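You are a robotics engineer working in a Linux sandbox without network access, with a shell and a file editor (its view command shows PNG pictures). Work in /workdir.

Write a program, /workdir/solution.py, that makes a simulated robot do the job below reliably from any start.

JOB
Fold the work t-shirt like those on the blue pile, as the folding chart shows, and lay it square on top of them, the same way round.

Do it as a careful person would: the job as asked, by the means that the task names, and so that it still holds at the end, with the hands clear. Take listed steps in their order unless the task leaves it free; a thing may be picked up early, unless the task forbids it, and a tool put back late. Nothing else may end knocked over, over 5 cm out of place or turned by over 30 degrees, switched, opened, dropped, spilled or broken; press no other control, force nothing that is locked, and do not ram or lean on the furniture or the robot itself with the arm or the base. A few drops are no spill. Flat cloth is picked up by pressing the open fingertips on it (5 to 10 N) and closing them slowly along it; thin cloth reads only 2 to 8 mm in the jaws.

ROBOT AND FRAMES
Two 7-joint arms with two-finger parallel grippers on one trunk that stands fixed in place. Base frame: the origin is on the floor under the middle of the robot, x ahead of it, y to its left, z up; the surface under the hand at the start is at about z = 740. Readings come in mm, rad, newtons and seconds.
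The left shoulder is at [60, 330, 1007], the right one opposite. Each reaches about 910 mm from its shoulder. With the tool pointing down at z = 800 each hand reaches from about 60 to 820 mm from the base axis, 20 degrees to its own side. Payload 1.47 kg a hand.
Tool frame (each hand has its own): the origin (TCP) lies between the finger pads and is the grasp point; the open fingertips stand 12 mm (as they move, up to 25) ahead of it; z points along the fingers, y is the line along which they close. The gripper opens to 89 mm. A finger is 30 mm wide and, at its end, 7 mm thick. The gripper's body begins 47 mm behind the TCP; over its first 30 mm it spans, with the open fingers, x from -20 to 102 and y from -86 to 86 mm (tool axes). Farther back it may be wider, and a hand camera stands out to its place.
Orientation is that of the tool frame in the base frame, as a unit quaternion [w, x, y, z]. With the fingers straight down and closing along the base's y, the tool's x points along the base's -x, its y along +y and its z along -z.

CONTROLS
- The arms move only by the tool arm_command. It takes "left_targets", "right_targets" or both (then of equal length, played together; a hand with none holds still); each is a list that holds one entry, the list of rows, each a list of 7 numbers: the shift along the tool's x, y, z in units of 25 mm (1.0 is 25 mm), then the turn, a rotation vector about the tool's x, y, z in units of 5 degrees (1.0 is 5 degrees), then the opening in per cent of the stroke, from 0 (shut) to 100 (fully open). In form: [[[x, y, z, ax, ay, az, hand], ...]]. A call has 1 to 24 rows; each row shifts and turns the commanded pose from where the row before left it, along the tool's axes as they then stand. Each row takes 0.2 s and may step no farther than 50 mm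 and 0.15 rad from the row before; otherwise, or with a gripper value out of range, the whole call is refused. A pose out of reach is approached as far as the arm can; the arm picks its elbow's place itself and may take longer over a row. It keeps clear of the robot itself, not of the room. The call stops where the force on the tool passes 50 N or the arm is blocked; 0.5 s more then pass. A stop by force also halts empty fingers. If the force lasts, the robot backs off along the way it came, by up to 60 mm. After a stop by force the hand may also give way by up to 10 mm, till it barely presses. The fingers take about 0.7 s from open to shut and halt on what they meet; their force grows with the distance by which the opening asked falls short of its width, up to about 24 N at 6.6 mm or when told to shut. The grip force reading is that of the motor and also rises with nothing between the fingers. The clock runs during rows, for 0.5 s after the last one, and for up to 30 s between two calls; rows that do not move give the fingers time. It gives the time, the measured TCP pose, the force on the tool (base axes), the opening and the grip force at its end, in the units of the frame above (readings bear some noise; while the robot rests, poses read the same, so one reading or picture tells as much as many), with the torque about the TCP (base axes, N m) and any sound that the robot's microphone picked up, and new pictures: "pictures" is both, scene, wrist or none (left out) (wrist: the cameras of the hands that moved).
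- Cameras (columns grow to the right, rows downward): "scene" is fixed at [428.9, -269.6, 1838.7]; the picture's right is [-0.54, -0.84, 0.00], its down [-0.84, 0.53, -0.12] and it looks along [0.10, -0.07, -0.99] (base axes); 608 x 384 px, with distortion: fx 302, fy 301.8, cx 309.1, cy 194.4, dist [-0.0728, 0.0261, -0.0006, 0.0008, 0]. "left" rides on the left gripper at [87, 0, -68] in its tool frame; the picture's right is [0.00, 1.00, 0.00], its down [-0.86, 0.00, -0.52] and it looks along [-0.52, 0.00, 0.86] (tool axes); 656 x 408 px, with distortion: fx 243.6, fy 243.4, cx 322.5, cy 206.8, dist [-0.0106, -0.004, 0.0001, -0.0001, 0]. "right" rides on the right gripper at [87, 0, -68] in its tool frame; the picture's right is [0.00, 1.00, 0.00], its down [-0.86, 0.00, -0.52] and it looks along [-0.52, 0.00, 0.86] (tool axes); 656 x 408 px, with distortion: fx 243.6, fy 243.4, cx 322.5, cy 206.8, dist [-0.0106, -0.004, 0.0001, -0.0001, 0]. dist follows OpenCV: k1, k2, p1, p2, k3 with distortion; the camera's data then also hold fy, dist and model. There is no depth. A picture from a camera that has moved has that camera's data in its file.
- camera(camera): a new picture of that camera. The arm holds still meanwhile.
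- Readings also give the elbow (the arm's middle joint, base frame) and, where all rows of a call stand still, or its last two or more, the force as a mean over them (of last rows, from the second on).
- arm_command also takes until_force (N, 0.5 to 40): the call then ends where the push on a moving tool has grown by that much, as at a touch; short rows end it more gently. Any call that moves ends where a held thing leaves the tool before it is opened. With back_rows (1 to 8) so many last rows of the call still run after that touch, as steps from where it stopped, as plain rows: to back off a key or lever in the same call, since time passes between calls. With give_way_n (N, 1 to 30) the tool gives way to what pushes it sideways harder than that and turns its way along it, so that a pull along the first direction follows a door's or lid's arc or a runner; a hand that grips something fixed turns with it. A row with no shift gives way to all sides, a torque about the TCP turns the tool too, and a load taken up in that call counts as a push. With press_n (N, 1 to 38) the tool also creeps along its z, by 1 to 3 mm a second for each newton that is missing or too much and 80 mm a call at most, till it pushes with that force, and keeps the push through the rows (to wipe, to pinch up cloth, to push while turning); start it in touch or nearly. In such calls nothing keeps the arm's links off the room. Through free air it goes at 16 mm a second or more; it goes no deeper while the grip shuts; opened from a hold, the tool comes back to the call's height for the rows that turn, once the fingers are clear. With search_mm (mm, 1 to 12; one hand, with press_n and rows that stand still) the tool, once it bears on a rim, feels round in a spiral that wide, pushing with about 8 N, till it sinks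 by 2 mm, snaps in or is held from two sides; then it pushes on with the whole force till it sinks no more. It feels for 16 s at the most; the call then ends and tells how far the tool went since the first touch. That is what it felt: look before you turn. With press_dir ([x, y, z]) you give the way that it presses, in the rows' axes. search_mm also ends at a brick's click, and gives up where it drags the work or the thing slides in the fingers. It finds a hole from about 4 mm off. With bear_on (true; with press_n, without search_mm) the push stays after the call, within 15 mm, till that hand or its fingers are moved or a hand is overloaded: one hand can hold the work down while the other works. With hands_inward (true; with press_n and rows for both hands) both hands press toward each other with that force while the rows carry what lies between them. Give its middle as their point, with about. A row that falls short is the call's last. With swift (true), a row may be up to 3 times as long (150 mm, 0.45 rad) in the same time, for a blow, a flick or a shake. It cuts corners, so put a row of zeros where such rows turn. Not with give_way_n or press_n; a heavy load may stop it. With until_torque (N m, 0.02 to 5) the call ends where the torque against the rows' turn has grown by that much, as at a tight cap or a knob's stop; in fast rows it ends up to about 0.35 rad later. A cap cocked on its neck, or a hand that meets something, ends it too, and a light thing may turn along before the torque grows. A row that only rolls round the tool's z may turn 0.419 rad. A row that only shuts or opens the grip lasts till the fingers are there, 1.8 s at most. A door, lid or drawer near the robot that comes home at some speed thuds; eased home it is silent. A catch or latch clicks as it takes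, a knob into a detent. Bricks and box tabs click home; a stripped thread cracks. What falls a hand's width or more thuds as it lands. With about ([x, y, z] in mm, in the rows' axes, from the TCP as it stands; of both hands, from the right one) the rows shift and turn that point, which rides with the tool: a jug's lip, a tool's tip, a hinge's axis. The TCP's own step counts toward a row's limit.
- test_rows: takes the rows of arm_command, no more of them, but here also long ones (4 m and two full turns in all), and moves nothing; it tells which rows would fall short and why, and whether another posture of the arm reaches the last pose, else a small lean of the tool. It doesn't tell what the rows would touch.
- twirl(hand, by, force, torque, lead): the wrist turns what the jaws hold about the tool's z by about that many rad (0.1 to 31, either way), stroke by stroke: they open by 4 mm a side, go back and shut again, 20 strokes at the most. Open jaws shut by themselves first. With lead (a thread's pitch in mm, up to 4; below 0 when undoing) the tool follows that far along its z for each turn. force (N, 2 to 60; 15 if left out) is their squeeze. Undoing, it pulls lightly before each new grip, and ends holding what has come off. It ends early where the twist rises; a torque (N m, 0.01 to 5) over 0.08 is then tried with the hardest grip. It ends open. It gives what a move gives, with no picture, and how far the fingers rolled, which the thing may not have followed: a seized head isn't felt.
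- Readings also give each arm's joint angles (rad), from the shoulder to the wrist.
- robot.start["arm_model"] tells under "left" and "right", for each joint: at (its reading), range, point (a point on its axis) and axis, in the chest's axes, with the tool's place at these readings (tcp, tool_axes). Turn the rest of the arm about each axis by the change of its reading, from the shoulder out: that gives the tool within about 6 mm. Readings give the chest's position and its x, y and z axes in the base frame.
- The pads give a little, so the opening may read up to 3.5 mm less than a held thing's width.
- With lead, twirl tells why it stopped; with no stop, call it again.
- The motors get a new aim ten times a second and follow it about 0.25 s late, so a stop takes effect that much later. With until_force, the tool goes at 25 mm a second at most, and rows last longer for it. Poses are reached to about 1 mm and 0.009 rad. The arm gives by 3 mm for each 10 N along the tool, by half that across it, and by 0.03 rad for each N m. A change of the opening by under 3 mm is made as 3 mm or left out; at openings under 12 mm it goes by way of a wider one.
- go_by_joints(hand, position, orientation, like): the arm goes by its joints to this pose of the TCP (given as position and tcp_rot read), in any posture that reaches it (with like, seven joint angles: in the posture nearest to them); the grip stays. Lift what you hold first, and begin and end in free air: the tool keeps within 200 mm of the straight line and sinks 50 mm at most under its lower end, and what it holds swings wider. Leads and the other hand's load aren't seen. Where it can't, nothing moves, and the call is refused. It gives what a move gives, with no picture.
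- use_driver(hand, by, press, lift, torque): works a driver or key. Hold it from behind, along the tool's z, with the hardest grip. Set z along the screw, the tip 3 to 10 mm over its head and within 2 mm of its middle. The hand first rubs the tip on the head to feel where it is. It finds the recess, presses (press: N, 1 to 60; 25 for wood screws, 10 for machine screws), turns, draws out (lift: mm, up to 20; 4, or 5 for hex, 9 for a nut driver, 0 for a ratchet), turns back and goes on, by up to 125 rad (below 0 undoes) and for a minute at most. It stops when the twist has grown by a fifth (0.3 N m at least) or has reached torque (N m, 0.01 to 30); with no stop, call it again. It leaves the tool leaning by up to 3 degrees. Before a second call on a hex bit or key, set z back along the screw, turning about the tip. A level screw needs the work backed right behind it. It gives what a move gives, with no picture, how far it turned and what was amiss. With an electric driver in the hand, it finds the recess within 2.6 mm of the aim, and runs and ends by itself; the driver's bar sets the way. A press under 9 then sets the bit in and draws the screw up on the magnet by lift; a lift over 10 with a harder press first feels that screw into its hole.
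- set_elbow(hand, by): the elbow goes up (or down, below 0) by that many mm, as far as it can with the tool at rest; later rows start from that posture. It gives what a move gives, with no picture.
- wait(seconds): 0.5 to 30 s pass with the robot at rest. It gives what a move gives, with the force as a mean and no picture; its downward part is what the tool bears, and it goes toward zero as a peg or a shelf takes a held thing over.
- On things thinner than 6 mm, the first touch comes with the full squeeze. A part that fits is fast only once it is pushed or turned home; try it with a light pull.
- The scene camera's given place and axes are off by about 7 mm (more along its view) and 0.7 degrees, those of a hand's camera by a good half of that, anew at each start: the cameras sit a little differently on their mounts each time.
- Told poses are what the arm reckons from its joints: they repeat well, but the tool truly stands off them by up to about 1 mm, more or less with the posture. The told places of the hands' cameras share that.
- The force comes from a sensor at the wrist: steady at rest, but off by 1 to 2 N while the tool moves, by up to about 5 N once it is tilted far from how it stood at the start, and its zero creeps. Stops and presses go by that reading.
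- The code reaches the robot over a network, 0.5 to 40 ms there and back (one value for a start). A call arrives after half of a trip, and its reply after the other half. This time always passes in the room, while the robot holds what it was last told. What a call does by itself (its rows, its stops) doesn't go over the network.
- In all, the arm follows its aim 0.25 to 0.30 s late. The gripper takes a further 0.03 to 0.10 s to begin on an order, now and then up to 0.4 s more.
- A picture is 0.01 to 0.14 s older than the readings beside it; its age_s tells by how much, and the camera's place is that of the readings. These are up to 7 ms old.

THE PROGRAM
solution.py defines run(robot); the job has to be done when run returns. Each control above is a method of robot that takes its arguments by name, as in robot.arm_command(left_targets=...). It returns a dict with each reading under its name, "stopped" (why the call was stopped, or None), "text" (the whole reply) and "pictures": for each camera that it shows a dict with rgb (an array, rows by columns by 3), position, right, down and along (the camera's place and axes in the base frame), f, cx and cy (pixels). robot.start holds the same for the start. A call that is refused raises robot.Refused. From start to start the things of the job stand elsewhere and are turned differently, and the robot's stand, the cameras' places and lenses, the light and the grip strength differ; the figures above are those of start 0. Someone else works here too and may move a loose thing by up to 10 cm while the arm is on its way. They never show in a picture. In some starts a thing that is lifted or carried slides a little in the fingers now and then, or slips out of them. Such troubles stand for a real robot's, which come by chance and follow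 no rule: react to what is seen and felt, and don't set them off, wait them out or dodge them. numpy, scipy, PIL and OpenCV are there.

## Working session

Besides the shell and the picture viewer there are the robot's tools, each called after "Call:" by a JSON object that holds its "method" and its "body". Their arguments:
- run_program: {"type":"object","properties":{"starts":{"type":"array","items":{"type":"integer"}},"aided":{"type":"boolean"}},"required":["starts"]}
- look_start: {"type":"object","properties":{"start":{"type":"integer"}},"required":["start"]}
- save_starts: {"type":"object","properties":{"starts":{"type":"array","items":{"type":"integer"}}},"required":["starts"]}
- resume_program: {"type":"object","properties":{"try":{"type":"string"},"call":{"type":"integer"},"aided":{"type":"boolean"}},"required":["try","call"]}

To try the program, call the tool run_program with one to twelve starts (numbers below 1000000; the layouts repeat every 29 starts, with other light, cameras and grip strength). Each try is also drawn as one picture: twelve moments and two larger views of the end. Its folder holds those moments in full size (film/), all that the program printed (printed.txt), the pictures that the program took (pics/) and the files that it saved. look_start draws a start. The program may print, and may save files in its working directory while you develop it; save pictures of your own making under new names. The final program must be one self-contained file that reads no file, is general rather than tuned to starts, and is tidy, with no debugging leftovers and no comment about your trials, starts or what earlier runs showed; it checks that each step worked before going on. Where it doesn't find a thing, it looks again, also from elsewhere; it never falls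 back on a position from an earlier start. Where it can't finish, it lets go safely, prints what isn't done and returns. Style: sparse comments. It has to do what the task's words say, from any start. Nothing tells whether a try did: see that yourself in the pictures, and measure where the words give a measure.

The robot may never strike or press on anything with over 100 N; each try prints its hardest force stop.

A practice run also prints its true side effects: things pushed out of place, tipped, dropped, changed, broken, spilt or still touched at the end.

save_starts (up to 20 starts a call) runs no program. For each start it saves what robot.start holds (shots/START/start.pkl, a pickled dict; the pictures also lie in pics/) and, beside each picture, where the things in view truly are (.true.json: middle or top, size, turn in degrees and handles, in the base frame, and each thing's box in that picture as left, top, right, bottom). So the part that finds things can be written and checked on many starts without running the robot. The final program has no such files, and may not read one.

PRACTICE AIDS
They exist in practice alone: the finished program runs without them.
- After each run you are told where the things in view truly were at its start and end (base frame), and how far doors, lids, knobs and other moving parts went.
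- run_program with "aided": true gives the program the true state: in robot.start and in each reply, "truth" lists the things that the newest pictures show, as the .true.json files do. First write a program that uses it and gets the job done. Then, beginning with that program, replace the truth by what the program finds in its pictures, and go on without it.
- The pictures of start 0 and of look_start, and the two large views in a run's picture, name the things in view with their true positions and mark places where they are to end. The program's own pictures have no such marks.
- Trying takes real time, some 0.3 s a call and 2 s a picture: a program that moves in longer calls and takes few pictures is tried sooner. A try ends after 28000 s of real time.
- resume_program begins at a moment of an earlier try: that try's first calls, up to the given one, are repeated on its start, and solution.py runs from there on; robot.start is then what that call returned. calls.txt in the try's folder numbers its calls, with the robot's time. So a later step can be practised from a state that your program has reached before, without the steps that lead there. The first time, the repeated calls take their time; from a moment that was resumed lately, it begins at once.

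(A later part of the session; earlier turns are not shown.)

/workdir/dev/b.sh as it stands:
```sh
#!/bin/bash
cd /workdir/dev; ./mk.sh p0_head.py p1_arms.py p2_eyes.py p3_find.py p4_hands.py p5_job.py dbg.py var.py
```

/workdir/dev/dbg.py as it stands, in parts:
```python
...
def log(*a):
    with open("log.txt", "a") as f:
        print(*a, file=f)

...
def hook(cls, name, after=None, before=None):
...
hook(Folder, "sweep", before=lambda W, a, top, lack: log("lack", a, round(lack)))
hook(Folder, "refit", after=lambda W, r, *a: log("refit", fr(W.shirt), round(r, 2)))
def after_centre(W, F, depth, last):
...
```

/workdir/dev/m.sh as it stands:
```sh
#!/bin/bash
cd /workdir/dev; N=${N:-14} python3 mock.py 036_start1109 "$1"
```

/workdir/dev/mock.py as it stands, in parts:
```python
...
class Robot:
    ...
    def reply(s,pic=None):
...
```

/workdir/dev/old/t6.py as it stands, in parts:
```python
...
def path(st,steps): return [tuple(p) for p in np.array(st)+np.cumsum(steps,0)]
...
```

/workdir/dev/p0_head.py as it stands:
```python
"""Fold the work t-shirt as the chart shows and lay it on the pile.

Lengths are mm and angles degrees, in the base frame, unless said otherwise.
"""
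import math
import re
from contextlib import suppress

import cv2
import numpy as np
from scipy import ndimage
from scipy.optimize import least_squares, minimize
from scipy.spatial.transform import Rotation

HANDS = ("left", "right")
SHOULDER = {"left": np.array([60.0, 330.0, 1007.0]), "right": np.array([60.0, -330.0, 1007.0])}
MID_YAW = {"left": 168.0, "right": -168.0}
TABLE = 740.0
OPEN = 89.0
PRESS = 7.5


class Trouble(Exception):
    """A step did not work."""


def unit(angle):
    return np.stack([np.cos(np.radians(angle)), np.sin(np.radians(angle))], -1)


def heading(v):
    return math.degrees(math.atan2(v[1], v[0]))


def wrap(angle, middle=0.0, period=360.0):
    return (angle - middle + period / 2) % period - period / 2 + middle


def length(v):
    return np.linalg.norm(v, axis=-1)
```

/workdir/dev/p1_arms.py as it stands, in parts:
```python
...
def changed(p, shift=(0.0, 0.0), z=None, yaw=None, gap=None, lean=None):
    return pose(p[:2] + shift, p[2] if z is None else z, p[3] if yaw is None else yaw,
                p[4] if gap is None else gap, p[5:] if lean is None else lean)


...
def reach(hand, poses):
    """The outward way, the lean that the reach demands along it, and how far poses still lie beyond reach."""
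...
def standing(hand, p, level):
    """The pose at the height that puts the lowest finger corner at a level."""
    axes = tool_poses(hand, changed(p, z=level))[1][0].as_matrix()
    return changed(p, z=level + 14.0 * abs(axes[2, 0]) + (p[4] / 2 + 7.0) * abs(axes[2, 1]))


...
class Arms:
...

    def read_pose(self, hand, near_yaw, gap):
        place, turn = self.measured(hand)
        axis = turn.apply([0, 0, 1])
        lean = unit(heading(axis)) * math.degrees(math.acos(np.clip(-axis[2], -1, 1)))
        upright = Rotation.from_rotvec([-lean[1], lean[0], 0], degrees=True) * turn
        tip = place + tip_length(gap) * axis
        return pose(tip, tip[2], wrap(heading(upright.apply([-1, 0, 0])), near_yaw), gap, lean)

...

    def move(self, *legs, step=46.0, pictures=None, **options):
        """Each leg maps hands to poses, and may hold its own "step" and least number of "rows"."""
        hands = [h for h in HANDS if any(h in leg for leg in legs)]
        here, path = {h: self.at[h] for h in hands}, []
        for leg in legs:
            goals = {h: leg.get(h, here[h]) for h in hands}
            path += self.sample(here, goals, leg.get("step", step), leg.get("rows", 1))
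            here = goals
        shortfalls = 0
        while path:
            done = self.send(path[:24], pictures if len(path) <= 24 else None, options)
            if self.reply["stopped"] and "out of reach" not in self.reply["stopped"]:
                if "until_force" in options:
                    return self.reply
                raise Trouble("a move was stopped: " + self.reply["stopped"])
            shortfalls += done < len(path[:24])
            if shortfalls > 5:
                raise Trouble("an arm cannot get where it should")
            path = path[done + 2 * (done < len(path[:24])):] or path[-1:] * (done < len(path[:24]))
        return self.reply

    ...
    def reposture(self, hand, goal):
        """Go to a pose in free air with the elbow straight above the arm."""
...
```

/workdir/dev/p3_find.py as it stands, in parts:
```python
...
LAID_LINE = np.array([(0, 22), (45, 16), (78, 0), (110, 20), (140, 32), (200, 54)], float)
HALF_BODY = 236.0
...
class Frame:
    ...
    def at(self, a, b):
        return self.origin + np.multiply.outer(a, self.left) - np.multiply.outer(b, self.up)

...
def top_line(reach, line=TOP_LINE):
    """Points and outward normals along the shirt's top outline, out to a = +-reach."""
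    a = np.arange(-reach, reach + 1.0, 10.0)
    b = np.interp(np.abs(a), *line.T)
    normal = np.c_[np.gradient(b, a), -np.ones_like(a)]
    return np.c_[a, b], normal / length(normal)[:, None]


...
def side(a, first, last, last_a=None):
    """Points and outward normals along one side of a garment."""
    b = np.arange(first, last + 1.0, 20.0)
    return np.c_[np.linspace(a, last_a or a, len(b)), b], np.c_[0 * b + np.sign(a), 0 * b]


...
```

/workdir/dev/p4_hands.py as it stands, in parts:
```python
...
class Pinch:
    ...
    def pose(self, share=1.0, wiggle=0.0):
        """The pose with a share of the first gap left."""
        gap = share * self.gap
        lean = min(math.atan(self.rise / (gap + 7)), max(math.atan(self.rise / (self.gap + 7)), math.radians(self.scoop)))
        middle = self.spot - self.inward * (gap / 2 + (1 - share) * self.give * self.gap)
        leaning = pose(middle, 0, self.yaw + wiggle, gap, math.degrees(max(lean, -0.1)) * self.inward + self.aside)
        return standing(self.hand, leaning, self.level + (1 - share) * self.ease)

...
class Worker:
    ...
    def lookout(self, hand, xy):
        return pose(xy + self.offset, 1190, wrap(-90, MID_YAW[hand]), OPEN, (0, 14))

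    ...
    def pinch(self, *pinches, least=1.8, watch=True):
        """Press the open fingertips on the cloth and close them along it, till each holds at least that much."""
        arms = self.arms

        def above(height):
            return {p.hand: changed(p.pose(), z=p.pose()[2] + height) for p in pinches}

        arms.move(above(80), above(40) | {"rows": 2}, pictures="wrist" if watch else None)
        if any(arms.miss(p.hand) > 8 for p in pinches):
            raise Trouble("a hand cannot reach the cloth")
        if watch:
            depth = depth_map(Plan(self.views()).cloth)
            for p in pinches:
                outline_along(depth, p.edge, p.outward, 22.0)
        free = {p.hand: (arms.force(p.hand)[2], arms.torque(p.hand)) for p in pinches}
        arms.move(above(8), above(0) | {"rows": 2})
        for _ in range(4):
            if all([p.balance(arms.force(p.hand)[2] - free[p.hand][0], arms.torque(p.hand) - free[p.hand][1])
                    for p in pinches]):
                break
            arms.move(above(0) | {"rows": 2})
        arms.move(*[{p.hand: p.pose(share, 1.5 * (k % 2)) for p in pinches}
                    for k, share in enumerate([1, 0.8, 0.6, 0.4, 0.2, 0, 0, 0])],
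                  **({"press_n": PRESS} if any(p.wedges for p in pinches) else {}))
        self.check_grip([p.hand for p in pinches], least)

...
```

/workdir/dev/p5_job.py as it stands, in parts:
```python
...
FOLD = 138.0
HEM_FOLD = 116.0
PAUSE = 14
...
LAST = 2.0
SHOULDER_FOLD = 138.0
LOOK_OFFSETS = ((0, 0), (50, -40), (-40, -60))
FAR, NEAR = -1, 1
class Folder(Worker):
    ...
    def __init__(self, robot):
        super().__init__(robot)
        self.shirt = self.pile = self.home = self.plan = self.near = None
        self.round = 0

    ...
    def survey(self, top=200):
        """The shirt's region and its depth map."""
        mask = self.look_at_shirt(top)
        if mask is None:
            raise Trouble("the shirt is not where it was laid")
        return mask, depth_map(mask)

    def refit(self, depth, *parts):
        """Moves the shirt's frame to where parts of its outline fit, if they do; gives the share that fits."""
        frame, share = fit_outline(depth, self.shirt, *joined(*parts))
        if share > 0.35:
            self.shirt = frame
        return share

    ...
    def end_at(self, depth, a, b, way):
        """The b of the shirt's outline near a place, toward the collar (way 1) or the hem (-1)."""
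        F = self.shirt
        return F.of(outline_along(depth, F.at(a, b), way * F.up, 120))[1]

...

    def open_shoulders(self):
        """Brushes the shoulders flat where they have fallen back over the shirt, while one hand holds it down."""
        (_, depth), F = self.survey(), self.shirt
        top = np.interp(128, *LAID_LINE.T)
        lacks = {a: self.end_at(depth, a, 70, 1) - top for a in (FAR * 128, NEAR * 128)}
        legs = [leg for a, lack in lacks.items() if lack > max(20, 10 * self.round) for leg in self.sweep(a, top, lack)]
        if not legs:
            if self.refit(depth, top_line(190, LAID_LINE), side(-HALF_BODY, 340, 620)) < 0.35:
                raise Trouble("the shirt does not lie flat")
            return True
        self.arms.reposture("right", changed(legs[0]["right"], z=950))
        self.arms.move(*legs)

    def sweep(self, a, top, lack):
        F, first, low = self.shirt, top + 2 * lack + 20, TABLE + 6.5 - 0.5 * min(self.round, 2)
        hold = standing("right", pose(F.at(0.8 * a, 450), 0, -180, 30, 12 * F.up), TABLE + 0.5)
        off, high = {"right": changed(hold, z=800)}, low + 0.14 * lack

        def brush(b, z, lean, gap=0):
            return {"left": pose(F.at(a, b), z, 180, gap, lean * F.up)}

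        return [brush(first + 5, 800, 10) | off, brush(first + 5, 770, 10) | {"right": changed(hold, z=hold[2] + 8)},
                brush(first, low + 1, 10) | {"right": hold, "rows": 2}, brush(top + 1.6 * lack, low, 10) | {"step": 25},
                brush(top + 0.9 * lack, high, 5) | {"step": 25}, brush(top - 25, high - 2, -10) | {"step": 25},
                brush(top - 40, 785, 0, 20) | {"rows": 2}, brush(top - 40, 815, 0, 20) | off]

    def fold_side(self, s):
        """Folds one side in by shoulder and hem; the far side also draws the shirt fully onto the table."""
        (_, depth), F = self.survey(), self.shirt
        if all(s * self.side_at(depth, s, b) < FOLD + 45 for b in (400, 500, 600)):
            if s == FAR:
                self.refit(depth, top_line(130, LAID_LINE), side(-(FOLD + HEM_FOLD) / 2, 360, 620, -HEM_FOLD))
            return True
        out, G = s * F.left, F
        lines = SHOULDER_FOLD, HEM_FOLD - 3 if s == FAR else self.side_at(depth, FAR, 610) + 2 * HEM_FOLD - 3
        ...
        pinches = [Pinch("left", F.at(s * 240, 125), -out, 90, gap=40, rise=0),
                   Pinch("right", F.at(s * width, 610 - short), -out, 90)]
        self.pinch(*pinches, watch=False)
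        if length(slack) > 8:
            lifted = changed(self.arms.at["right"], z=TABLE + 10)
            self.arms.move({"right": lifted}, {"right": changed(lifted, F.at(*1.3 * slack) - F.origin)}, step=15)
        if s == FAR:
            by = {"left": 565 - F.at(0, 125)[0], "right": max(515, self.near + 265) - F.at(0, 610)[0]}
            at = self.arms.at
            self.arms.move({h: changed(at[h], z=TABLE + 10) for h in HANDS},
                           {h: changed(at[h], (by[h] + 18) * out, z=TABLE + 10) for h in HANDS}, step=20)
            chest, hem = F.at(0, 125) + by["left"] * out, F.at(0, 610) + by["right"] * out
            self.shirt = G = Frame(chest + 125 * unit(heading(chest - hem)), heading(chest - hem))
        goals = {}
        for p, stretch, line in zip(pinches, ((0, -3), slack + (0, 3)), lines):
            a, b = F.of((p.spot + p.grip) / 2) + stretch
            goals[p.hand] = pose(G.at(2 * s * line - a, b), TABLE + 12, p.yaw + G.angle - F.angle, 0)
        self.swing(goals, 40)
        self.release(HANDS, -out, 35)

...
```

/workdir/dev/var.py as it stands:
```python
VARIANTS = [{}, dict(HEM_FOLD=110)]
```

```bash
cd /workdir/dev; cp p5_job.py old/p5_job_040.py; cp p4_hands.py old/p4_hands_040.py; cp p1_arms.py old/p1_arms_040.py
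python3 - <<'E'
import re
def sub(f,a,b):
    s=open(f).read(); assert s.count(a)==1,(f,a,s.count(a)); open(f,'w').write(s.replace(a,b))
sub('p1_arms.py','''    def move(self, *legs, step=46.0, pictures=None, **options):
        """Each leg maps hands to poses, and may hold its own "step" and least number of "rows"."""''',
'''    def move(self, *legs, step=46.0, pictures=None, skips=5, **options):
        """Each leg maps hands to poses, and may hold its own "step" and least number of "rows".

        The path may skip that many stretches that an arm cannot reach.
        """''')
sub('p1_arms.py','''        shortfalls = 0
        while path:''','''        while path:''')
sub('p1_arms.py','''            shortfalls += done < len(path[:24])
            if shortfalls > 5:
                raise''','''            skips -= bool(self.reply["stopped"]) or done < len(path[:24])
            if skips < 0:
                raise''')
sub('p1_arms.py','''    def read_pose(''','''    def elbow_swivel(self, hand):
        return abs(math.degrees(self.reply[hand + "_joint angles"][2]))

    def read_pose(''')
sub('p4_hands.py','''        at = self.arms.at
        self.arms.move({h: changed(at[h], z=max(at[h][2], 900)) for h in places},
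                       {h: self.lookout(h, xy) for h, xy in places.items()}, {"rows": 2}, pictures="wrist")
''','''        arms, goals = self.arms, {h: self.lookout(h, xy) for h, xy in places.items()}
        for h in goals:
            if arms.elbow_swivel(h) > SWIVEL:
                arms.move({h: changed(arms.at[h], z=max(arms.at[h][2], 950))})
                arms.reposture(h, arms.at[h])
        arms.move({h: changed(arms.at[h], z=max(arms.at[h][2], 900)) for h in goals}, goals, {"rows": 2},
                  pictures="wrist")
''')
sub('p4_hands.py','arms.move(above(8), above(0) | {"rows": 2})','arms.move(above(8), above(0) | {"rows": 2}, skips=0)')
sub('p4_hands.py','            arms.move(above(0) | {"rows": 2})','            arms.move(above(0) | {"rows": 2}, skips=0)')
sub('p4_hands.py','''                  **({"press_n"''','''                  skips=0, **({"press_n"''')
sub('p0_head.py','PRESS = 7.5\n','PRESS = 7.5\nSWIVEL = 45.0\n')
sub('p5_job.py','HEM_FOLD = 116.0','HEM_FOLD = 119.0')
sub('p5_job.py','SHOULDER_FOLD = 138.0','SHOULDER_FOLD = 133.0')
sub('p5_job.py','self.shirt = self.pile = self.home = self.plan = self.near = None','self.shirt = self.pile = self.home = self.plan = self.pile_plan = self.near = None')
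s=open('p5_job.py').read()
i=s.index('    def open_shoulders'); j=s.index('    def fold_side')
s=s[:i]+'''    def open_shoulders(self):
        """Brushes the shoulders flat where they have fallen back over the shirt."""
        (_, depth), F = self.survey(), self.shirt
        top = np.interp(128, *LAID_LINE.T)
        lacks = {a: self.end_at(depth, a, 70, 1) - top for a in (FAR * 128, NEAR * 128)}
        fallen = {a: lack for a, lack in lacks.items() if lack > max(20, 10 * self.round)}
        if not fallen:
            if self.refit(depth, top_line(190, LAID_LINE), side(-HALF_BODY, 340, 620)) < 0.35:
                raise Trouble("the shirt does not lie flat")
            return True
        self.arms.reposture("right", pose(F.at(0, 450), 950, -180, 30, 12 * F.up))
        for a, lack in fallen.items():
            self.sweep(a, top, lack)

    def sweep(self, a, top, lack):
        """The right hand holds the shirt down while the shut left one slides under the fallen part and on."""
        F, arms = self.shirt, self.arms
        first, low = top + 2 * lack + 20, TABLE + 6.5 - 0.5 * min(self.round, 2)
        hold = standing("right", pose(F.at(0.8 * a, 450), 0, -180, 30, 12 * F.up), TABLE - 1)
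        off, high = {"right": changed(hold, z=800)}, low + 0.14 * lack

        def brush(b, z, lean, gap=0):
            return {"left": pose(F.at(a, b), z, 180, gap, lean * F.up)}

        # The jaws shut in free air, so that they cannot nip the cloth.
        arms.move({"left": changed(arms.at["left"], gap=0)}, brush(first + 5, 800, 10) | off,
                  brush(first + 5, 770, 10) | {"right": changed(hold, z=hold[2] + 8)})
        arms.move(brush(first, low + 1, 10) | {"right": hold, "rows": 2}, brush(top + 1.6 * lack, low, 10),
                  brush(top + 0.9 * lack, high, 5), brush(top - 25, high - 2, -10), brush(top - 40, 785, 0, 20),
                  brush(top - 40, 815, 0, 20) | off, step=25, skips=0)

'''+s[j:]
open('p5_job.py','w').write(s)
sub('dbg.py','hook(Folder, "refit"','''hook(Worker, "look", before=lambda W, **k: log("swivel", {h: round(W.arms.elbow_swivel(h)) for h in k}), after=lambda W, r, **k: log("swivel after", {h: round(W.arms.elbow_swivel(h)) for h in k}))
hook(Folder, "refit"''')
E
echo 'VARIANTS = [{}]' > var.py; cat mock.py; ./b.sh; N=80 ./m.sh "['000','005','006','009','020','028','034','046','055','056','064','070','076','080','084','086','087','096','097','101','112','113','116','123','125']" | cut -c1-150 | tail -50
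```

```text
"""mock.py RUN [first group]: dry run of ../solution.py with perfect arms and the pictures of a recorded run."""
import sys,os,glob,runpy,pickle,json
import numpy as np
from scipy.spatial.transform import Rotation as R
from tl import loadpic
d=glob.glob(f'/workdir/runs/{sys.argv[1]}*')[0]; n=int(d.split('start')[-1])
gs=sorted({os.path.basename(p)[:3] for p in glob.glob(d+'/pics/*_left.png') if os.path.exists(p.replace('_left','_right'))})
if len(sys.argv)>2: gs=eval(sys.argv[2])
class Robot:
    class Refused(Exception): pass
    def __init__(s):
        s.start=pickle.load(open(f'/workdir/shots/{n if os.path.exists(f"/workdir/shots/{n}") else n%29}/start.pkl','rb')); s.k=0; s.t=0
        s.p={h:np.array(s.start[h+'_position']) for h in('left','right')}
        s.r={h:R.from_quat(np.roll(s.start[h+'_tcp_rot'],-1)) for h in s.p}; s.g={h:89 for h in s.p}
        s.start=s.reply('wrist')
    def reply(s,pic=None):
        o={'stopped':None,'text':'time_s','time_s':s.t,'pictures':{}}
        for h in s.p:
            tip=s.p[h]+24*s.r[h].apply([0,0,1])
            o.update({h+'_position':s.p[h].tolist(),h+'_tcp_rot':np.roll(s.r[h].as_quat(),1).tolist(),h+'_width':max(s.g[h],6),h+'_grip_force':0,
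              h+'_wrist_force':[0,0,7.0*(tip[2]<748)],h+'_ft_torque':[0,0,0],h+'_joint angles':[0]*7,h+'_elbow':[0,0,0]})
        if pic:
            g=gs[min(s.k,len(gs)-1)]; s.k+=1
            base=glob.glob('/workdir/runs/'+g.split('/')[0]+'*')[0]+'/pics/'+g.split('/')[1] if '/' in g else f'{d}/pics/{g}'
            o['pictures']={h:loadpic(base+'_'+h) for h in s.p if os.path.exists(base+'_'+h+'.png')}
        return o
    def arm_command(s,pictures=None,**k):
        for h in s.p:
            for row in k.get(h+'_targets',[[]])[0]:
                assert np.linalg.norm(row[:3])<=2.0*(3 if k.get('swift') else 1) and np.linalg.norm(np.radians(np.array(row[3:6])*5))<=0.15*(3 if k.get('swift') else 1),row
                s.p[h]=s.p[h]+s.r[h].apply(np.array(row[:3])*25); s.r[h]=s.r[h]*R.from_rotvec(np.array(row[3:6])*5,degrees=True); s.g[h]=row[6]*.89
            assert len(k.get(h+'_targets',[[]])[0])<=24
        json.dumps(k)
        s.t+=0.5+0.2*max(len(k.get(h+'_targets',[[]])[0]) for h in s.p)
        return s.reply(pictures)
    def go_by_joints(s,hand,position,orientation,like):
        s.p[hand]=np.array(position); s.r[hand]=R.from_quat(np.roll(orientation,-1)); return s.reply()
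    def test_rows(s,**k): return {"text":"ok"}
    def wait(s,seconds): return s.reply()
os.makedirs('/tmp/mock',exist_ok=True); os.chdir('/tmp/mock')
if os.path.exists('log.txt'): os.remove('log.txt')
r=Robot(); runpy.run_path(os.environ.get('SOL','/workdir/solution.py'))['run'](r)
print('mock time %.0f'%r.t)
if os.path.exists('log.txt'): os.system("sed 's/np.float64//g;s/np.int64//g;s/array//g' log.txt | grep -v -E 'miss=|watch' | cut -c1-170 | tail -%s"%os.environ.get('N',12))
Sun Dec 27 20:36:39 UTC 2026
  File "/workdir/solution.py", line 906, in look_at_pile
    raise Trouble("the pile is not to be seen")
<run_path>.Trouble: the pile is not to be seen

swivel {'right': 0}
swivel after {'right': 0}
pile None 0.0
swivel {'right': 0}
swivel after {'right': 0}
pile None 0.0
swivel {'right': 0}
swivel after {'right': 0}
pile None 0.0
LET GO 
    if step(*args):
       ~~~~^^^^^^^
  File "/workdir/solution.py", line 910, in slide_pile
    (P, points), arms = self.look_at_pile(loaded), self.arms
                        ~~~~~~~~~~~~~~~~~^^^^^^^^
  File "/workdir/solution.py", line 1042, in g
    r = f(self, *a, **k)
  File "/workdir/solution.py", line 906, in look_at_pile
    raise Trouble("the pile is not to be seen")
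<run_path>.Trouble: the pile is not to be seen

swivel {'right': 0}
swivel after {'right': 0}
pile None 0.0
swivel {'right': 0}
swivel after {'right': 0}
pile None 0.0
swivel {'right': 0}
swivel after {'right': 0}
pile None 0.0
LET GO 
    if step(*args):
       ~~~~^^^^^^^
  File "/workdir/solution.py", line 910, in slide_pile
    (P, points), arms = self.look_at_pile(loaded), self.arms
                        ~~~~~~~~~~~~~~~~~^^^^^^^^
  File "/workdir/solution.py", line 1042, in g
    r = f(self, *a, **k)
  File "/workdir/solution.py", line 906, in look_at_pile
    raise Trouble("the pile is not to be seen")
<run_path>.Trouble: the pile is not to be seen

Trying again: the pile is not to be seen.
Trying again: the pile is not to be seen.
Stopped: the pile is not to be seen. Not done: slide the pile back to its place.
mock time 248
```

Call:
{"method": "run_program", "body": {"starts": [1153,1154,1155,1156,1157,1158,1159,1160,1161,1162,1163,1164], "aided": true}}

```text
start 1153: the program ran to its end; ended at 293 s after 99 calls; force stops 0; side effects: none; picture: runs/044_start1153/film.png
truly, at the start (base frame, mm): work t-shirt middle [447.0, -110.0, 751.0], its own corners (two of the hem, then the upper outer ends) [[600.0, -95.0, 766.0], [351.0, -1.0, 790.0], [562.0, -402.0, 741.0], [329.0, 193.0, 741.0]], the middle of its top edge [624.0, -25.0, 742.0], 47% lying open
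truly, at the end (base frame, mm): work t-shirt middle [438.0, -669.0, 813.0], its own corners (two of the hem, then the upper outer ends) [[569.0, -568.0, 805.0], [555.0, -742.0, 804.0], [465.0, -778.0, 814.0], [518.0, -686.0, 815.0]], the middle of its top edge [645.0, -661.0, 797.0], 31% lying open; folded work t-shirt middle [452.0, -668.0, 789.0], turned -97.0 degrees; folded work t-shirt middle [468.0, -675.0, 769.0], turned -96.0 degrees
The shirt lies folded on the pile.

start 1154: the program ran to its end; ended at 313 s after 112 calls; force stops 0; side effects: none; picture: runs/044_start1154/film.png
truly, at the start (base frame, mm): work t-shirt middle [476.0, 64.0, 751.0], its own corners (two of the hem, then the upper outer ends) [[629.0, 57.0, 766.0], [396.0, 185.0, 790.0], [550.0, -241.0, 741.0], [400.0, 380.0, 741.0]], the middle of its top edge [663.0, 124.0, 742.0], 47% lying open; folded work t-shirt middle [441.0, -514.0, 789.0], turned -100.0 degrees; folded work t-shirt middle [457.0, -523.0, 769.0], turned -99.0 degrees; folded work t-shirt middle [451.0, -514.0, 749.0], turned -102.0 degrees
truly, at the end (base frame, mm): work t-shirt middle [422.0, -521.0, 813.0], its own corners (two of the hem, then the upper outer ends) [[569.0, -474.0, 803.0], [525.0, -626.0, 804.0], [510.0, -547.0, 809.0], [516.0, -552.0, 822.0]], the middle of its top edge [607.0, -548.0, 800.0], 29% lying open; folded work t-shirt middle [436.0, -513.0, 789.0], turned -101.0 degrees; folded work t-shirt middle [452.0, -521.0, 769.0], turned -100.0 degrees
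The shirt lies folded on the pile.

start 1155: the program ran to its end; ended at 332 s after 104 calls; force stops 0; side effects: none; picture: runs/044_start1155/film.png
truly, at the start (base frame, mm): work t-shirt middle [474.0, -70.0, 751.0], its own corners (two of the hem, then the upper outer ends) [[626.0, -52.0, 766.0], [375.0, 36.0, 790.0], [597.0, -359.0, 741.0], [347.0, 229.0, 741.0]], the middle of its top edge [649.0, 20.0, 742.0], 47% lying open; folded work t-shirt middle [453.0, -651.0, 789.0], turned -96.0 degrees; folded work t-shirt middle [469.0, -659.0, 769.0], turned -95.0 degrees; folded work t-shirt middle [463.0, -656.0, 749.0], turned -97.0 degrees
truly, at the end (base frame, mm): work t-shirt middle [434.0, -655.0, 812.0], its own corners (two of the hem, then the upper outer ends) [[573.0, -606.0, 803.0], [536.0, -716.0, 810.0], [531.0, -691.0, 813.0], [514.0, -664.0, 826.0]], the middle of its top edge [632.0, -651.0, 801.0], 30% lying open; folded work t-shirt middle [448.0, -651.0, 789.0], turned -97.0 degrees; folded work t-shirt middle [464.0, -658.0, 769.0], turned -96.0 degrees
The shirt lies folded on the pile.

start 1156: the program ran to its end; ended at 313 s after 106 calls; force stops 0; side effects: none; picture: runs/044_start1156/film.png
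truly, at the start (base frame, mm): work t-shirt middle [415.0, -47.0, 751.0], its own corners (two of the hem, then the upper outer ends) [[569.0, -42.0, 766.0], [326.0, 66.0, 790.0], [514.0, -345.0, 741.0], [314.0, 261.0, 741.0]], the middle of its top edge [597.0, 27.0, 742.0], 47% lying open; folded work t-shirt middle [449.0, -582.0, 789.0], turned -92.0 degrees
truly, at the end (base frame, mm): work t-shirt middle [440.0, -581.0, 814.0], its own corners (two of the hem, then the upper outer ends) [[562.0, -496.0, 803.0], [574.0, -676.0, 803.0], [527.0, -579.0, 805.0], [535.0, -584.0, 818.0]], the middle of its top edge [628.0, -591.0, 800.0], 30% lying open; folded work t-shirt middle [453.0, -581.0, 789.0], turned -93.0 degrees; folded work t-shirt middle [470.0, -581.0, 769.0], turned -91.0 degrees
The shirt lies folded on the pile.

start 1157: the program ran to its end; ended at 295 s after 104 calls; force stops 0; side effects: none; picture: runs/044_start1157/film.png
truly, at the start (base frame, mm): work t-shirt middle [445.0, 27.0, 751.0], its own corners (two of the hem, then the upper outer ends) [[596.0, 52.0, 766.0], [341.0, 128.0, 790.0], [582.0, -256.0, 741.0], [304.0, 319.0, 741.0]], the middle of its top edge [615.0, 125.0, 742.0], 47% lying open; folded work t-shirt middle [422.0, -459.0, 789.0], turned -88.0 degrees
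truly, at the end (base frame, mm): work t-shirt middle [420.0, -446.0, 812.0], its own corners (two of the hem, then the upper outer ends) [[541.0, -384.0, 809.0], [564.0, -489.0, 804.0], [503.0, -445.0, 826.0], [495.0, -433.0, 820.0]], the middle of its top edge [600.0, -435.0, 800.0], 30% lying open; folded work t-shirt middle [440.0, -450.0, 789.0], turned -88.0 degrees; folded work t-shirt middle [455.0, -444.0, 769.0], turned -87.0 degrees
The shirt lies folded on the pile.

start 1158: the program ran to its end; ended at 305 s after 99 calls; force stops 0; side effects: none; picture: runs/044_start1158/film.png
truly, at the start (base frame, mm): work t-shirt middle [527.0, -84.0, 751.0], its own corners (two of the hem, then the upper outer ends) [[677.0, -54.0, 766.0], [420.0, 14.0, 790.0], [672.0, -362.0, 741.0], [377.0, 205.0, 741.0]], the middle of its top edge [694.0, 19.0, 742.0], 47% lying open; folded work t-shirt middle [474.0, -619.0, 789.0], turned -94.0 degrees; folded work t-shirt middle [491.0, -623.0, 769.0], turned -93.0 degrees; folded work t-shirt middle [484.0, -621.0, 749.0], turned -95.0 degrees
truly, at the end (base frame, mm): work t-shirt middle [447.0, -614.0, 812.0], its own corners (two of the hem, then the upper outer ends) [[551.0, -581.0, 803.0], [557.0, -702.0, 803.0], [538.0, -614.0, 806.0], [552.0, -498.0, 816.0]], the middle of its top edge [635.0, -640.0, 800.0], 30% lying open; folded work t-shirt middle [470.0, -616.0, 789.0], turned -96.0 degrees; folded work t-shirt middle [486.0, -622.0, 769.0], turned -95.0 degrees
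The shirt lies folded on the pile.

start 1159: the program ran to its end; ended at 319 s after 103 calls; force stops 0; side effects: none; picture: runs/044_start1159/film.png
truly, at the start (base frame, mm): work t-shirt middle [433.0, -54.0, 751.0], its own corners (two of the hem, then the upper outer ends) [[581.0, -17.0, 766.0], [322.0, 39.0, 790.0], [590.0, -325.0, 741.0], [271.0, 228.0, 741.0]], the middle of its top edge [595.0, 56.0, 742.0], 47% lying open; folded work t-shirt middle [438.0, -655.0, 789.0], turned -81.0 degrees; folded work t-shirt middle [452.0, -649.0, 769.0], turned -80.0 degrees; folded work t-shirt middle [446.0, -642.0, 749.0], turned -83.0 degrees
truly, at the end (base frame, mm): work t-shirt middle [447.0, -655.0, 809.0], its own corners (two of the hem, then the upper outer ends) [[577.0, -510.0, 805.0], [617.0, -713.0, 807.0], [543.0, -658.0, 807.0], [517.0, -641.0, 814.0]], the middle of its top edge [621.0, -626.0, 800.0], 31% lying open; folded work t-shirt middle [454.0, -653.0, 789.0], turned -81.0 degrees; folded work t-shirt middle [469.0, -644.0, 769.0], turned -80.0 degrees
The shirt lies folded on the pile.

start 1160: the program ran to its end; ended at 299 s after 102 calls; force stops 0; side effects: none; picture: runs/044_start1160/film.png
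truly, at the start (base frame, mm): work t-shirt middle [579.0, -48.0, 751.0], its own corners (two of the hem, then the upper outer ends) [[728.0, -12.0, 766.0], [469.0, 47.0, 790.0], [733.0, -321.0, 741.0], [420.0, 236.0, 741.0]], the middle of its top edge [742.0, 61.0, 742.0], 47% lying open
truly, at the end (base frame, mm): work t-shirt middle [506.0, -623.0, 815.0], its own corners (two of the hem, then the upper outer ends) [[633.0, -525.0, 803.0], [609.0, -700.0, 817.0], [606.0, -624.0, 809.0], [604.0, -596.0, 815.0]], the middle of its top edge [692.0, -624.0, 801.0], 29% lying open; folded work t-shirt middle [518.0, -617.0, 789.0], turned -88.0 degrees; folded work t-shirt middle [533.0, -612.0, 769.0], turned -87.0 degrees
The shirt lies folded on the pile.

start 1161: the program ran to its end; ended at 326 s after 109 calls; force stops 0; side effects: none; picture: runs/044_start1161/film.png
truly, at the start (base frame, mm): work t-shirt middle [406.0, -12.0, 751.0], its own corners (two of the hem, then the upper outer ends) [[555.0, 20.0, 766.0], [297.0, 84.0, 790.0], [556.0, -288.0, 741.0], [252.0, 273.0, 741.0]], the middle of its top edge [571.0, 94.0, 742.0], 47% lying open; folded work t-shirt middle [427.0, -587.0, 789.0], turned -90.0 degrees; folded work t-shirt middle [443.0, -586.0, 769.0], turned -89.0 degrees; folded work t-shirt middle [438.0, -584.0, 749.0], turned -92.0 degrees
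truly, at the end (base frame, mm): work t-shirt middle [419.0, -582.0, 812.0], its own corners (two of the hem, then the upper outer ends) [[552.0, -524.0, 803.0], [558.0, -640.0, 810.0], [506.0, -566.0, 805.0], [503.0, -615.0, 820.0]], the middle of its top edge [603.0, -580.0, 800.0], 28% lying open; folded work t-shirt middle [433.0, -582.0, 789.0], turned -92.0 degrees; folded work t-shirt middle [450.0, -581.0, 769.0], turned -90.0 degrees
The shirt lies folded on the pile.

start 1162: the program ran to its end; ended at 311 s after 111 calls; force stops 0; side effects: none; picture: runs/044_start1162/film.png
truly, at the start (base frame, mm): work t-shirt middle [445.0, -21.0, 751.0], its own corners (two of the hem, then the upper outer ends) [[590.0, 29.0, 766.0], [326.0, 62.0, 790.0], [625.0, -278.0, 741.0], [259.0, 246.0, 741.0]], the middle of its top edge [597.0, 103.0, 742.0], 47% lying open
truly, at the end (base frame, mm): work t-shirt middle [441.0, -559.0, 812.0], its own corners (two of the hem, then the upper outer ends) [[574.0, -460.0, 804.0], [597.0, -597.0, 804.0], [528.0, -539.0, 808.0], [525.0, -546.0, 817.0]], the middle of its top edge [618.0, -530.0, 800.0], 29% lying open; folded work t-shirt middle [460.0, -559.0, 789.0], turned -79.0 degrees; folded work t-shirt middle [474.0, -555.0, 769.0], turned -78.0 degrees
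The shirt lies folded on the pile.

start 1163: the program ran to its end; ended at 295 s after 104 calls; force stops 0; side effects: none; picture: runs/044_start1163/film.png
truly, at the start (base frame, mm): work t-shirt middle [570.0, -8.0, 751.0], its own corners (two of the hem, then the upper outer ends) [[717.0, 35.0, 766.0], [455.0, 81.0, 790.0], [738.0, -273.0, 741.0], [397.0, 267.0, 741.0]], the middle of its top edge [728.0, 109.0, 742.0], 47% lying open; folded work t-shirt middle [560.0, -534.0, 789.0], turned -84.0 degrees
truly, at the end (base frame, mm): work t-shirt middle [561.0, -540.0, 812.0], its own corners (two of the hem, then the upper outer ends) [[699.0, -428.0, 804.0], [715.0, -591.0, 804.0], [654.0, -515.0, 814.0], [642.0, -534.0, 824.0]], the middle of its top edge [734.0, -517.0, 800.0], 29% lying open; folded work t-shirt middle [576.0, -531.0, 789.0], turned -85.0 degrees; folded work t-shirt middle [591.0, -522.0, 769.0], turned -84.0 degrees
The shirt lies folded on the pile.

start 1164: the program ran to its end; ended at 313 s after 108 calls; force stops 0; side effects: none; picture: runs/044_start1164/film.png
truly, at the start (base frame, mm): work t-shirt middle [469.0, 15.0, 751.0], its own corners (two of the hem, then the upper outer ends) [[619.0, 46.0, 766.0], [362.0, 113.0, 790.0], [615.0, -263.0, 741.0], [319.0, 303.0, 741.0]], the middle of its top edge [636.0, 118.0, 742.0], 47% lying open
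truly, at the end (base frame, mm): work t-shirt middle [412.0, -571.0, 812.0], its own corners (two of the hem, then the upper outer ends) [[576.0, -481.0, 804.0], [546.0, -645.0, 806.0], [516.0, -594.0, 814.0], [500.0, -558.0, 813.0]], the middle of its top edge [590.0, -593.0, 800.0], 29% lying open; folded work t-shirt middle [428.0, -563.0, 789.0], turned -94.0 degrees; folded work t-shirt middle [445.0, -565.0, 769.0], turned -92.0 degrees
The shirt lies folded on the pile.
```

```bash
cd /workdir/dev; python3 fin.py 044 end; python3 flat.py 044 >/tmp/flat.txt; cp ../v/a.png ../v/flat.png; cat /tmp/flat.txt; python3 fin.py 044 end >/dev/null; grep -h "^swivel" ../runs/044_*/log.txt | grep -v after | sort | uniq -c | sort -k1 -n -r | head -30; grep -l "LET GO" ../runs/044_*/log.txt; grep -h "^  !" ../runs/044_*/log.txt | cut -c1-160
```

```text
044_start1153 {} corners [[-148, 33, 5], [135, 13, 6], [126, 356, 15], [-138, 345, 12]] neck [ 30. -13.] top 42.0
044_start1154 {} corners [[-140, 15, 0], [121, 14, 27], [113, 358, 15], [-142, 355, 11]] neck [-2.  3.] top 39.0
044_start1155 {} corners [[-122, 14, 15], [151, 27, -1], [115, 354, 8], [-144, 344, 13]] neck [22. -5.] top 39.0
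044_start1156 {} corners [[-143, 334, 14], [-133, 10, 2], [149, 27, 4], [109, 362, 9]] neck [-1.  3.] top 43.0
044_start1157 {} corners [[-137, 351, 20], [-145, 37, 9], [154, 34, 3], [145, 357, 22]] neck [ 9. 18.] top 38.0
044_start1158 {} corners [[-148, 26, 10], [135, 32, 1], [136, 363, 14], [-132, 362, 15]] neck [-7. 11.] top 42.0
044_start1159 {} corners [[-142, 345, 18], [-161, 29, -7], [159, 49, -9], [132, 353, 17]] neck [1. 9.] top 31.0
044_start1160 {} corners [[-143, 348, 17], [-143, 14, -1], [129, 15, 2], [131, 347, 15]] neck [-13.   4.] top 45.0
044_start1161 {} corners [[-139, 24, 7], [138, 17, 13], [123, 359, 14], [-120, 358, 20]] neck [8. 8.] top 39.0
044_start1162 {} corners [[-131, 356, 20], [-142, 30, 9], [145, 27, 10], [133, 353, 13]] neck [-2. 17.] top 36.0
044_start1163 {} corners [[-141, 350, 24], [-139, 19, 10], [141, 39, 15], [124, 359, 10]] neck [ 0. 19.] top 38.0
044_start1164 {} corners [[-161, 39, 11], [122, 21, 24], [130, 344, 13], [-110, 364, 9]] neck [-19.  14.] top 36.0
044_start1154 042 0.8 ['-128 65', '128 66', '-128 25'] hem [670, 674, 676, 670, 652] sides [[-238, -235, -233], [233, 234, 217]]
044_start1155 043 0.7 ['-128 80', '128 70', '-128 42', '128 24'] hem [656, 665, 657, 639, 617] sides [[-236, -237, -234], [197, 211, 229]]
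044_start1156 039 0.62 ['-128 69', '128 68', '-128 29'] hem [670, 678, 679, 669, 663] sides [[-231, -233, -237], [220, 228, 229]]
044_start1157 039 0.79 ['-128 75', '128 75', '-128 33'] hem [660, 665, 665, 663, 645] sides [[-237, -234, -233], [232, 230, 232]]
044_start1158 041 0.74 ['-128 71', '128 76', '-128 25'] hem [645, 659, 665, 663, 650] sides [[-237, -233, -233], [232, 232, 222]]
044_start1159 041 0.8 ['-128 72', '128 72', '-128 31'] hem [675, 674, 669, 662, 647] sides [[-237, -235, -232], [230, 236, 239]]
044_start1160 037 0.89 ['-128 62', '128 66'] hem [663, 676, 675, 669, 664] sides [[-238, -234, -233], [211, 217, 219]]
044_start1161 042 0.7 ['-128 76', '128 79', '-128 50', '128 23'] hem [655, 666, 667, 661, 650] sides [[-233, -233, -238], [218, 223, 227]]
044_start1162 042 0.8 ['-128 71', '128 77', '-128 41', '128 21'] hem [650, 660, 665, 662, 646] sides [[-234, -235, -236], [230, 233, 233]]
044_start1163 076 0.89 ['-128 57', '128 63'] hem [669, 670, 671, 0, 0] sides [[-208, -200, -197], [0, 0, 0]]
044_start1164 041 0.82 ['-128 79', '128 74', '-128 51'] hem [658, 662, 663, 657, 644] sides [[-239, -233, -234], [234, 236, 236]]
      8 swivel {'right': 14}
      5 swivel {'right': 3}
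      4 swivel {'right': 17}
      3 swivel {'right': 8}
      3 swivel {'right': 12}
      3 swivel {'left': 6, 'right': 19}
      2 swivel {'right': 9}
      2 swivel {'right': 6}
      2 swivel {'right': 5}
      2 swivel {'right': 4}
      2 swivel {'right': 43}
      2 swivel {'right': 41}
      2 swivel {'right': 38}
      2 swivel {'right': 36}
      2 swivel {'right': 2}
      2 swivel {'right': 28}
      2 swivel {'right': 26}
      2 swivel {'right': 24}
      2 swivel {'right': 23}
      2 swivel {'right': 22}
      2 swivel {'right': 2, 'left': 14}
      2 swivel {'right': 1}
      2 swivel {'right': 18}
      2 swivel {'right': 0}
      2 swivel {'left': 6, 'right': 7}
      2 swivel {'left': 41, 'right': 12}
      2 swivel {'left': 28, 'right': 48}
      2 swivel {'left': 20, 'right': 1}
      2 swivel {'left': 14, 'right': 2}
      2 swivel {'left': 125, 'right': 14}
  ! t=182.8 right hand out of reach, approached as far as the arm can: row 3 (row 3: the arm would meet the other arm; short by 23.0 mm and 0.017 rad)
  ! t=183.6 right hand out of reach, approached as far as the arm can: row 1 (row 1: the arm would meet the other arm; short by 23.0 mm and 0.017 rad)
  ! t=180.5 right hand out of reach, approached as far as the arm can: row 3 (row 3: the arm would meet the other arm; short by 10.0 mm and 0.0 rad)
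  ! t=181.2 right hand out of reach, approached as far as the arm can: row 1 (row 1: the arm would meet the other arm; short by 10.0 mm and 0.0 rad)
```

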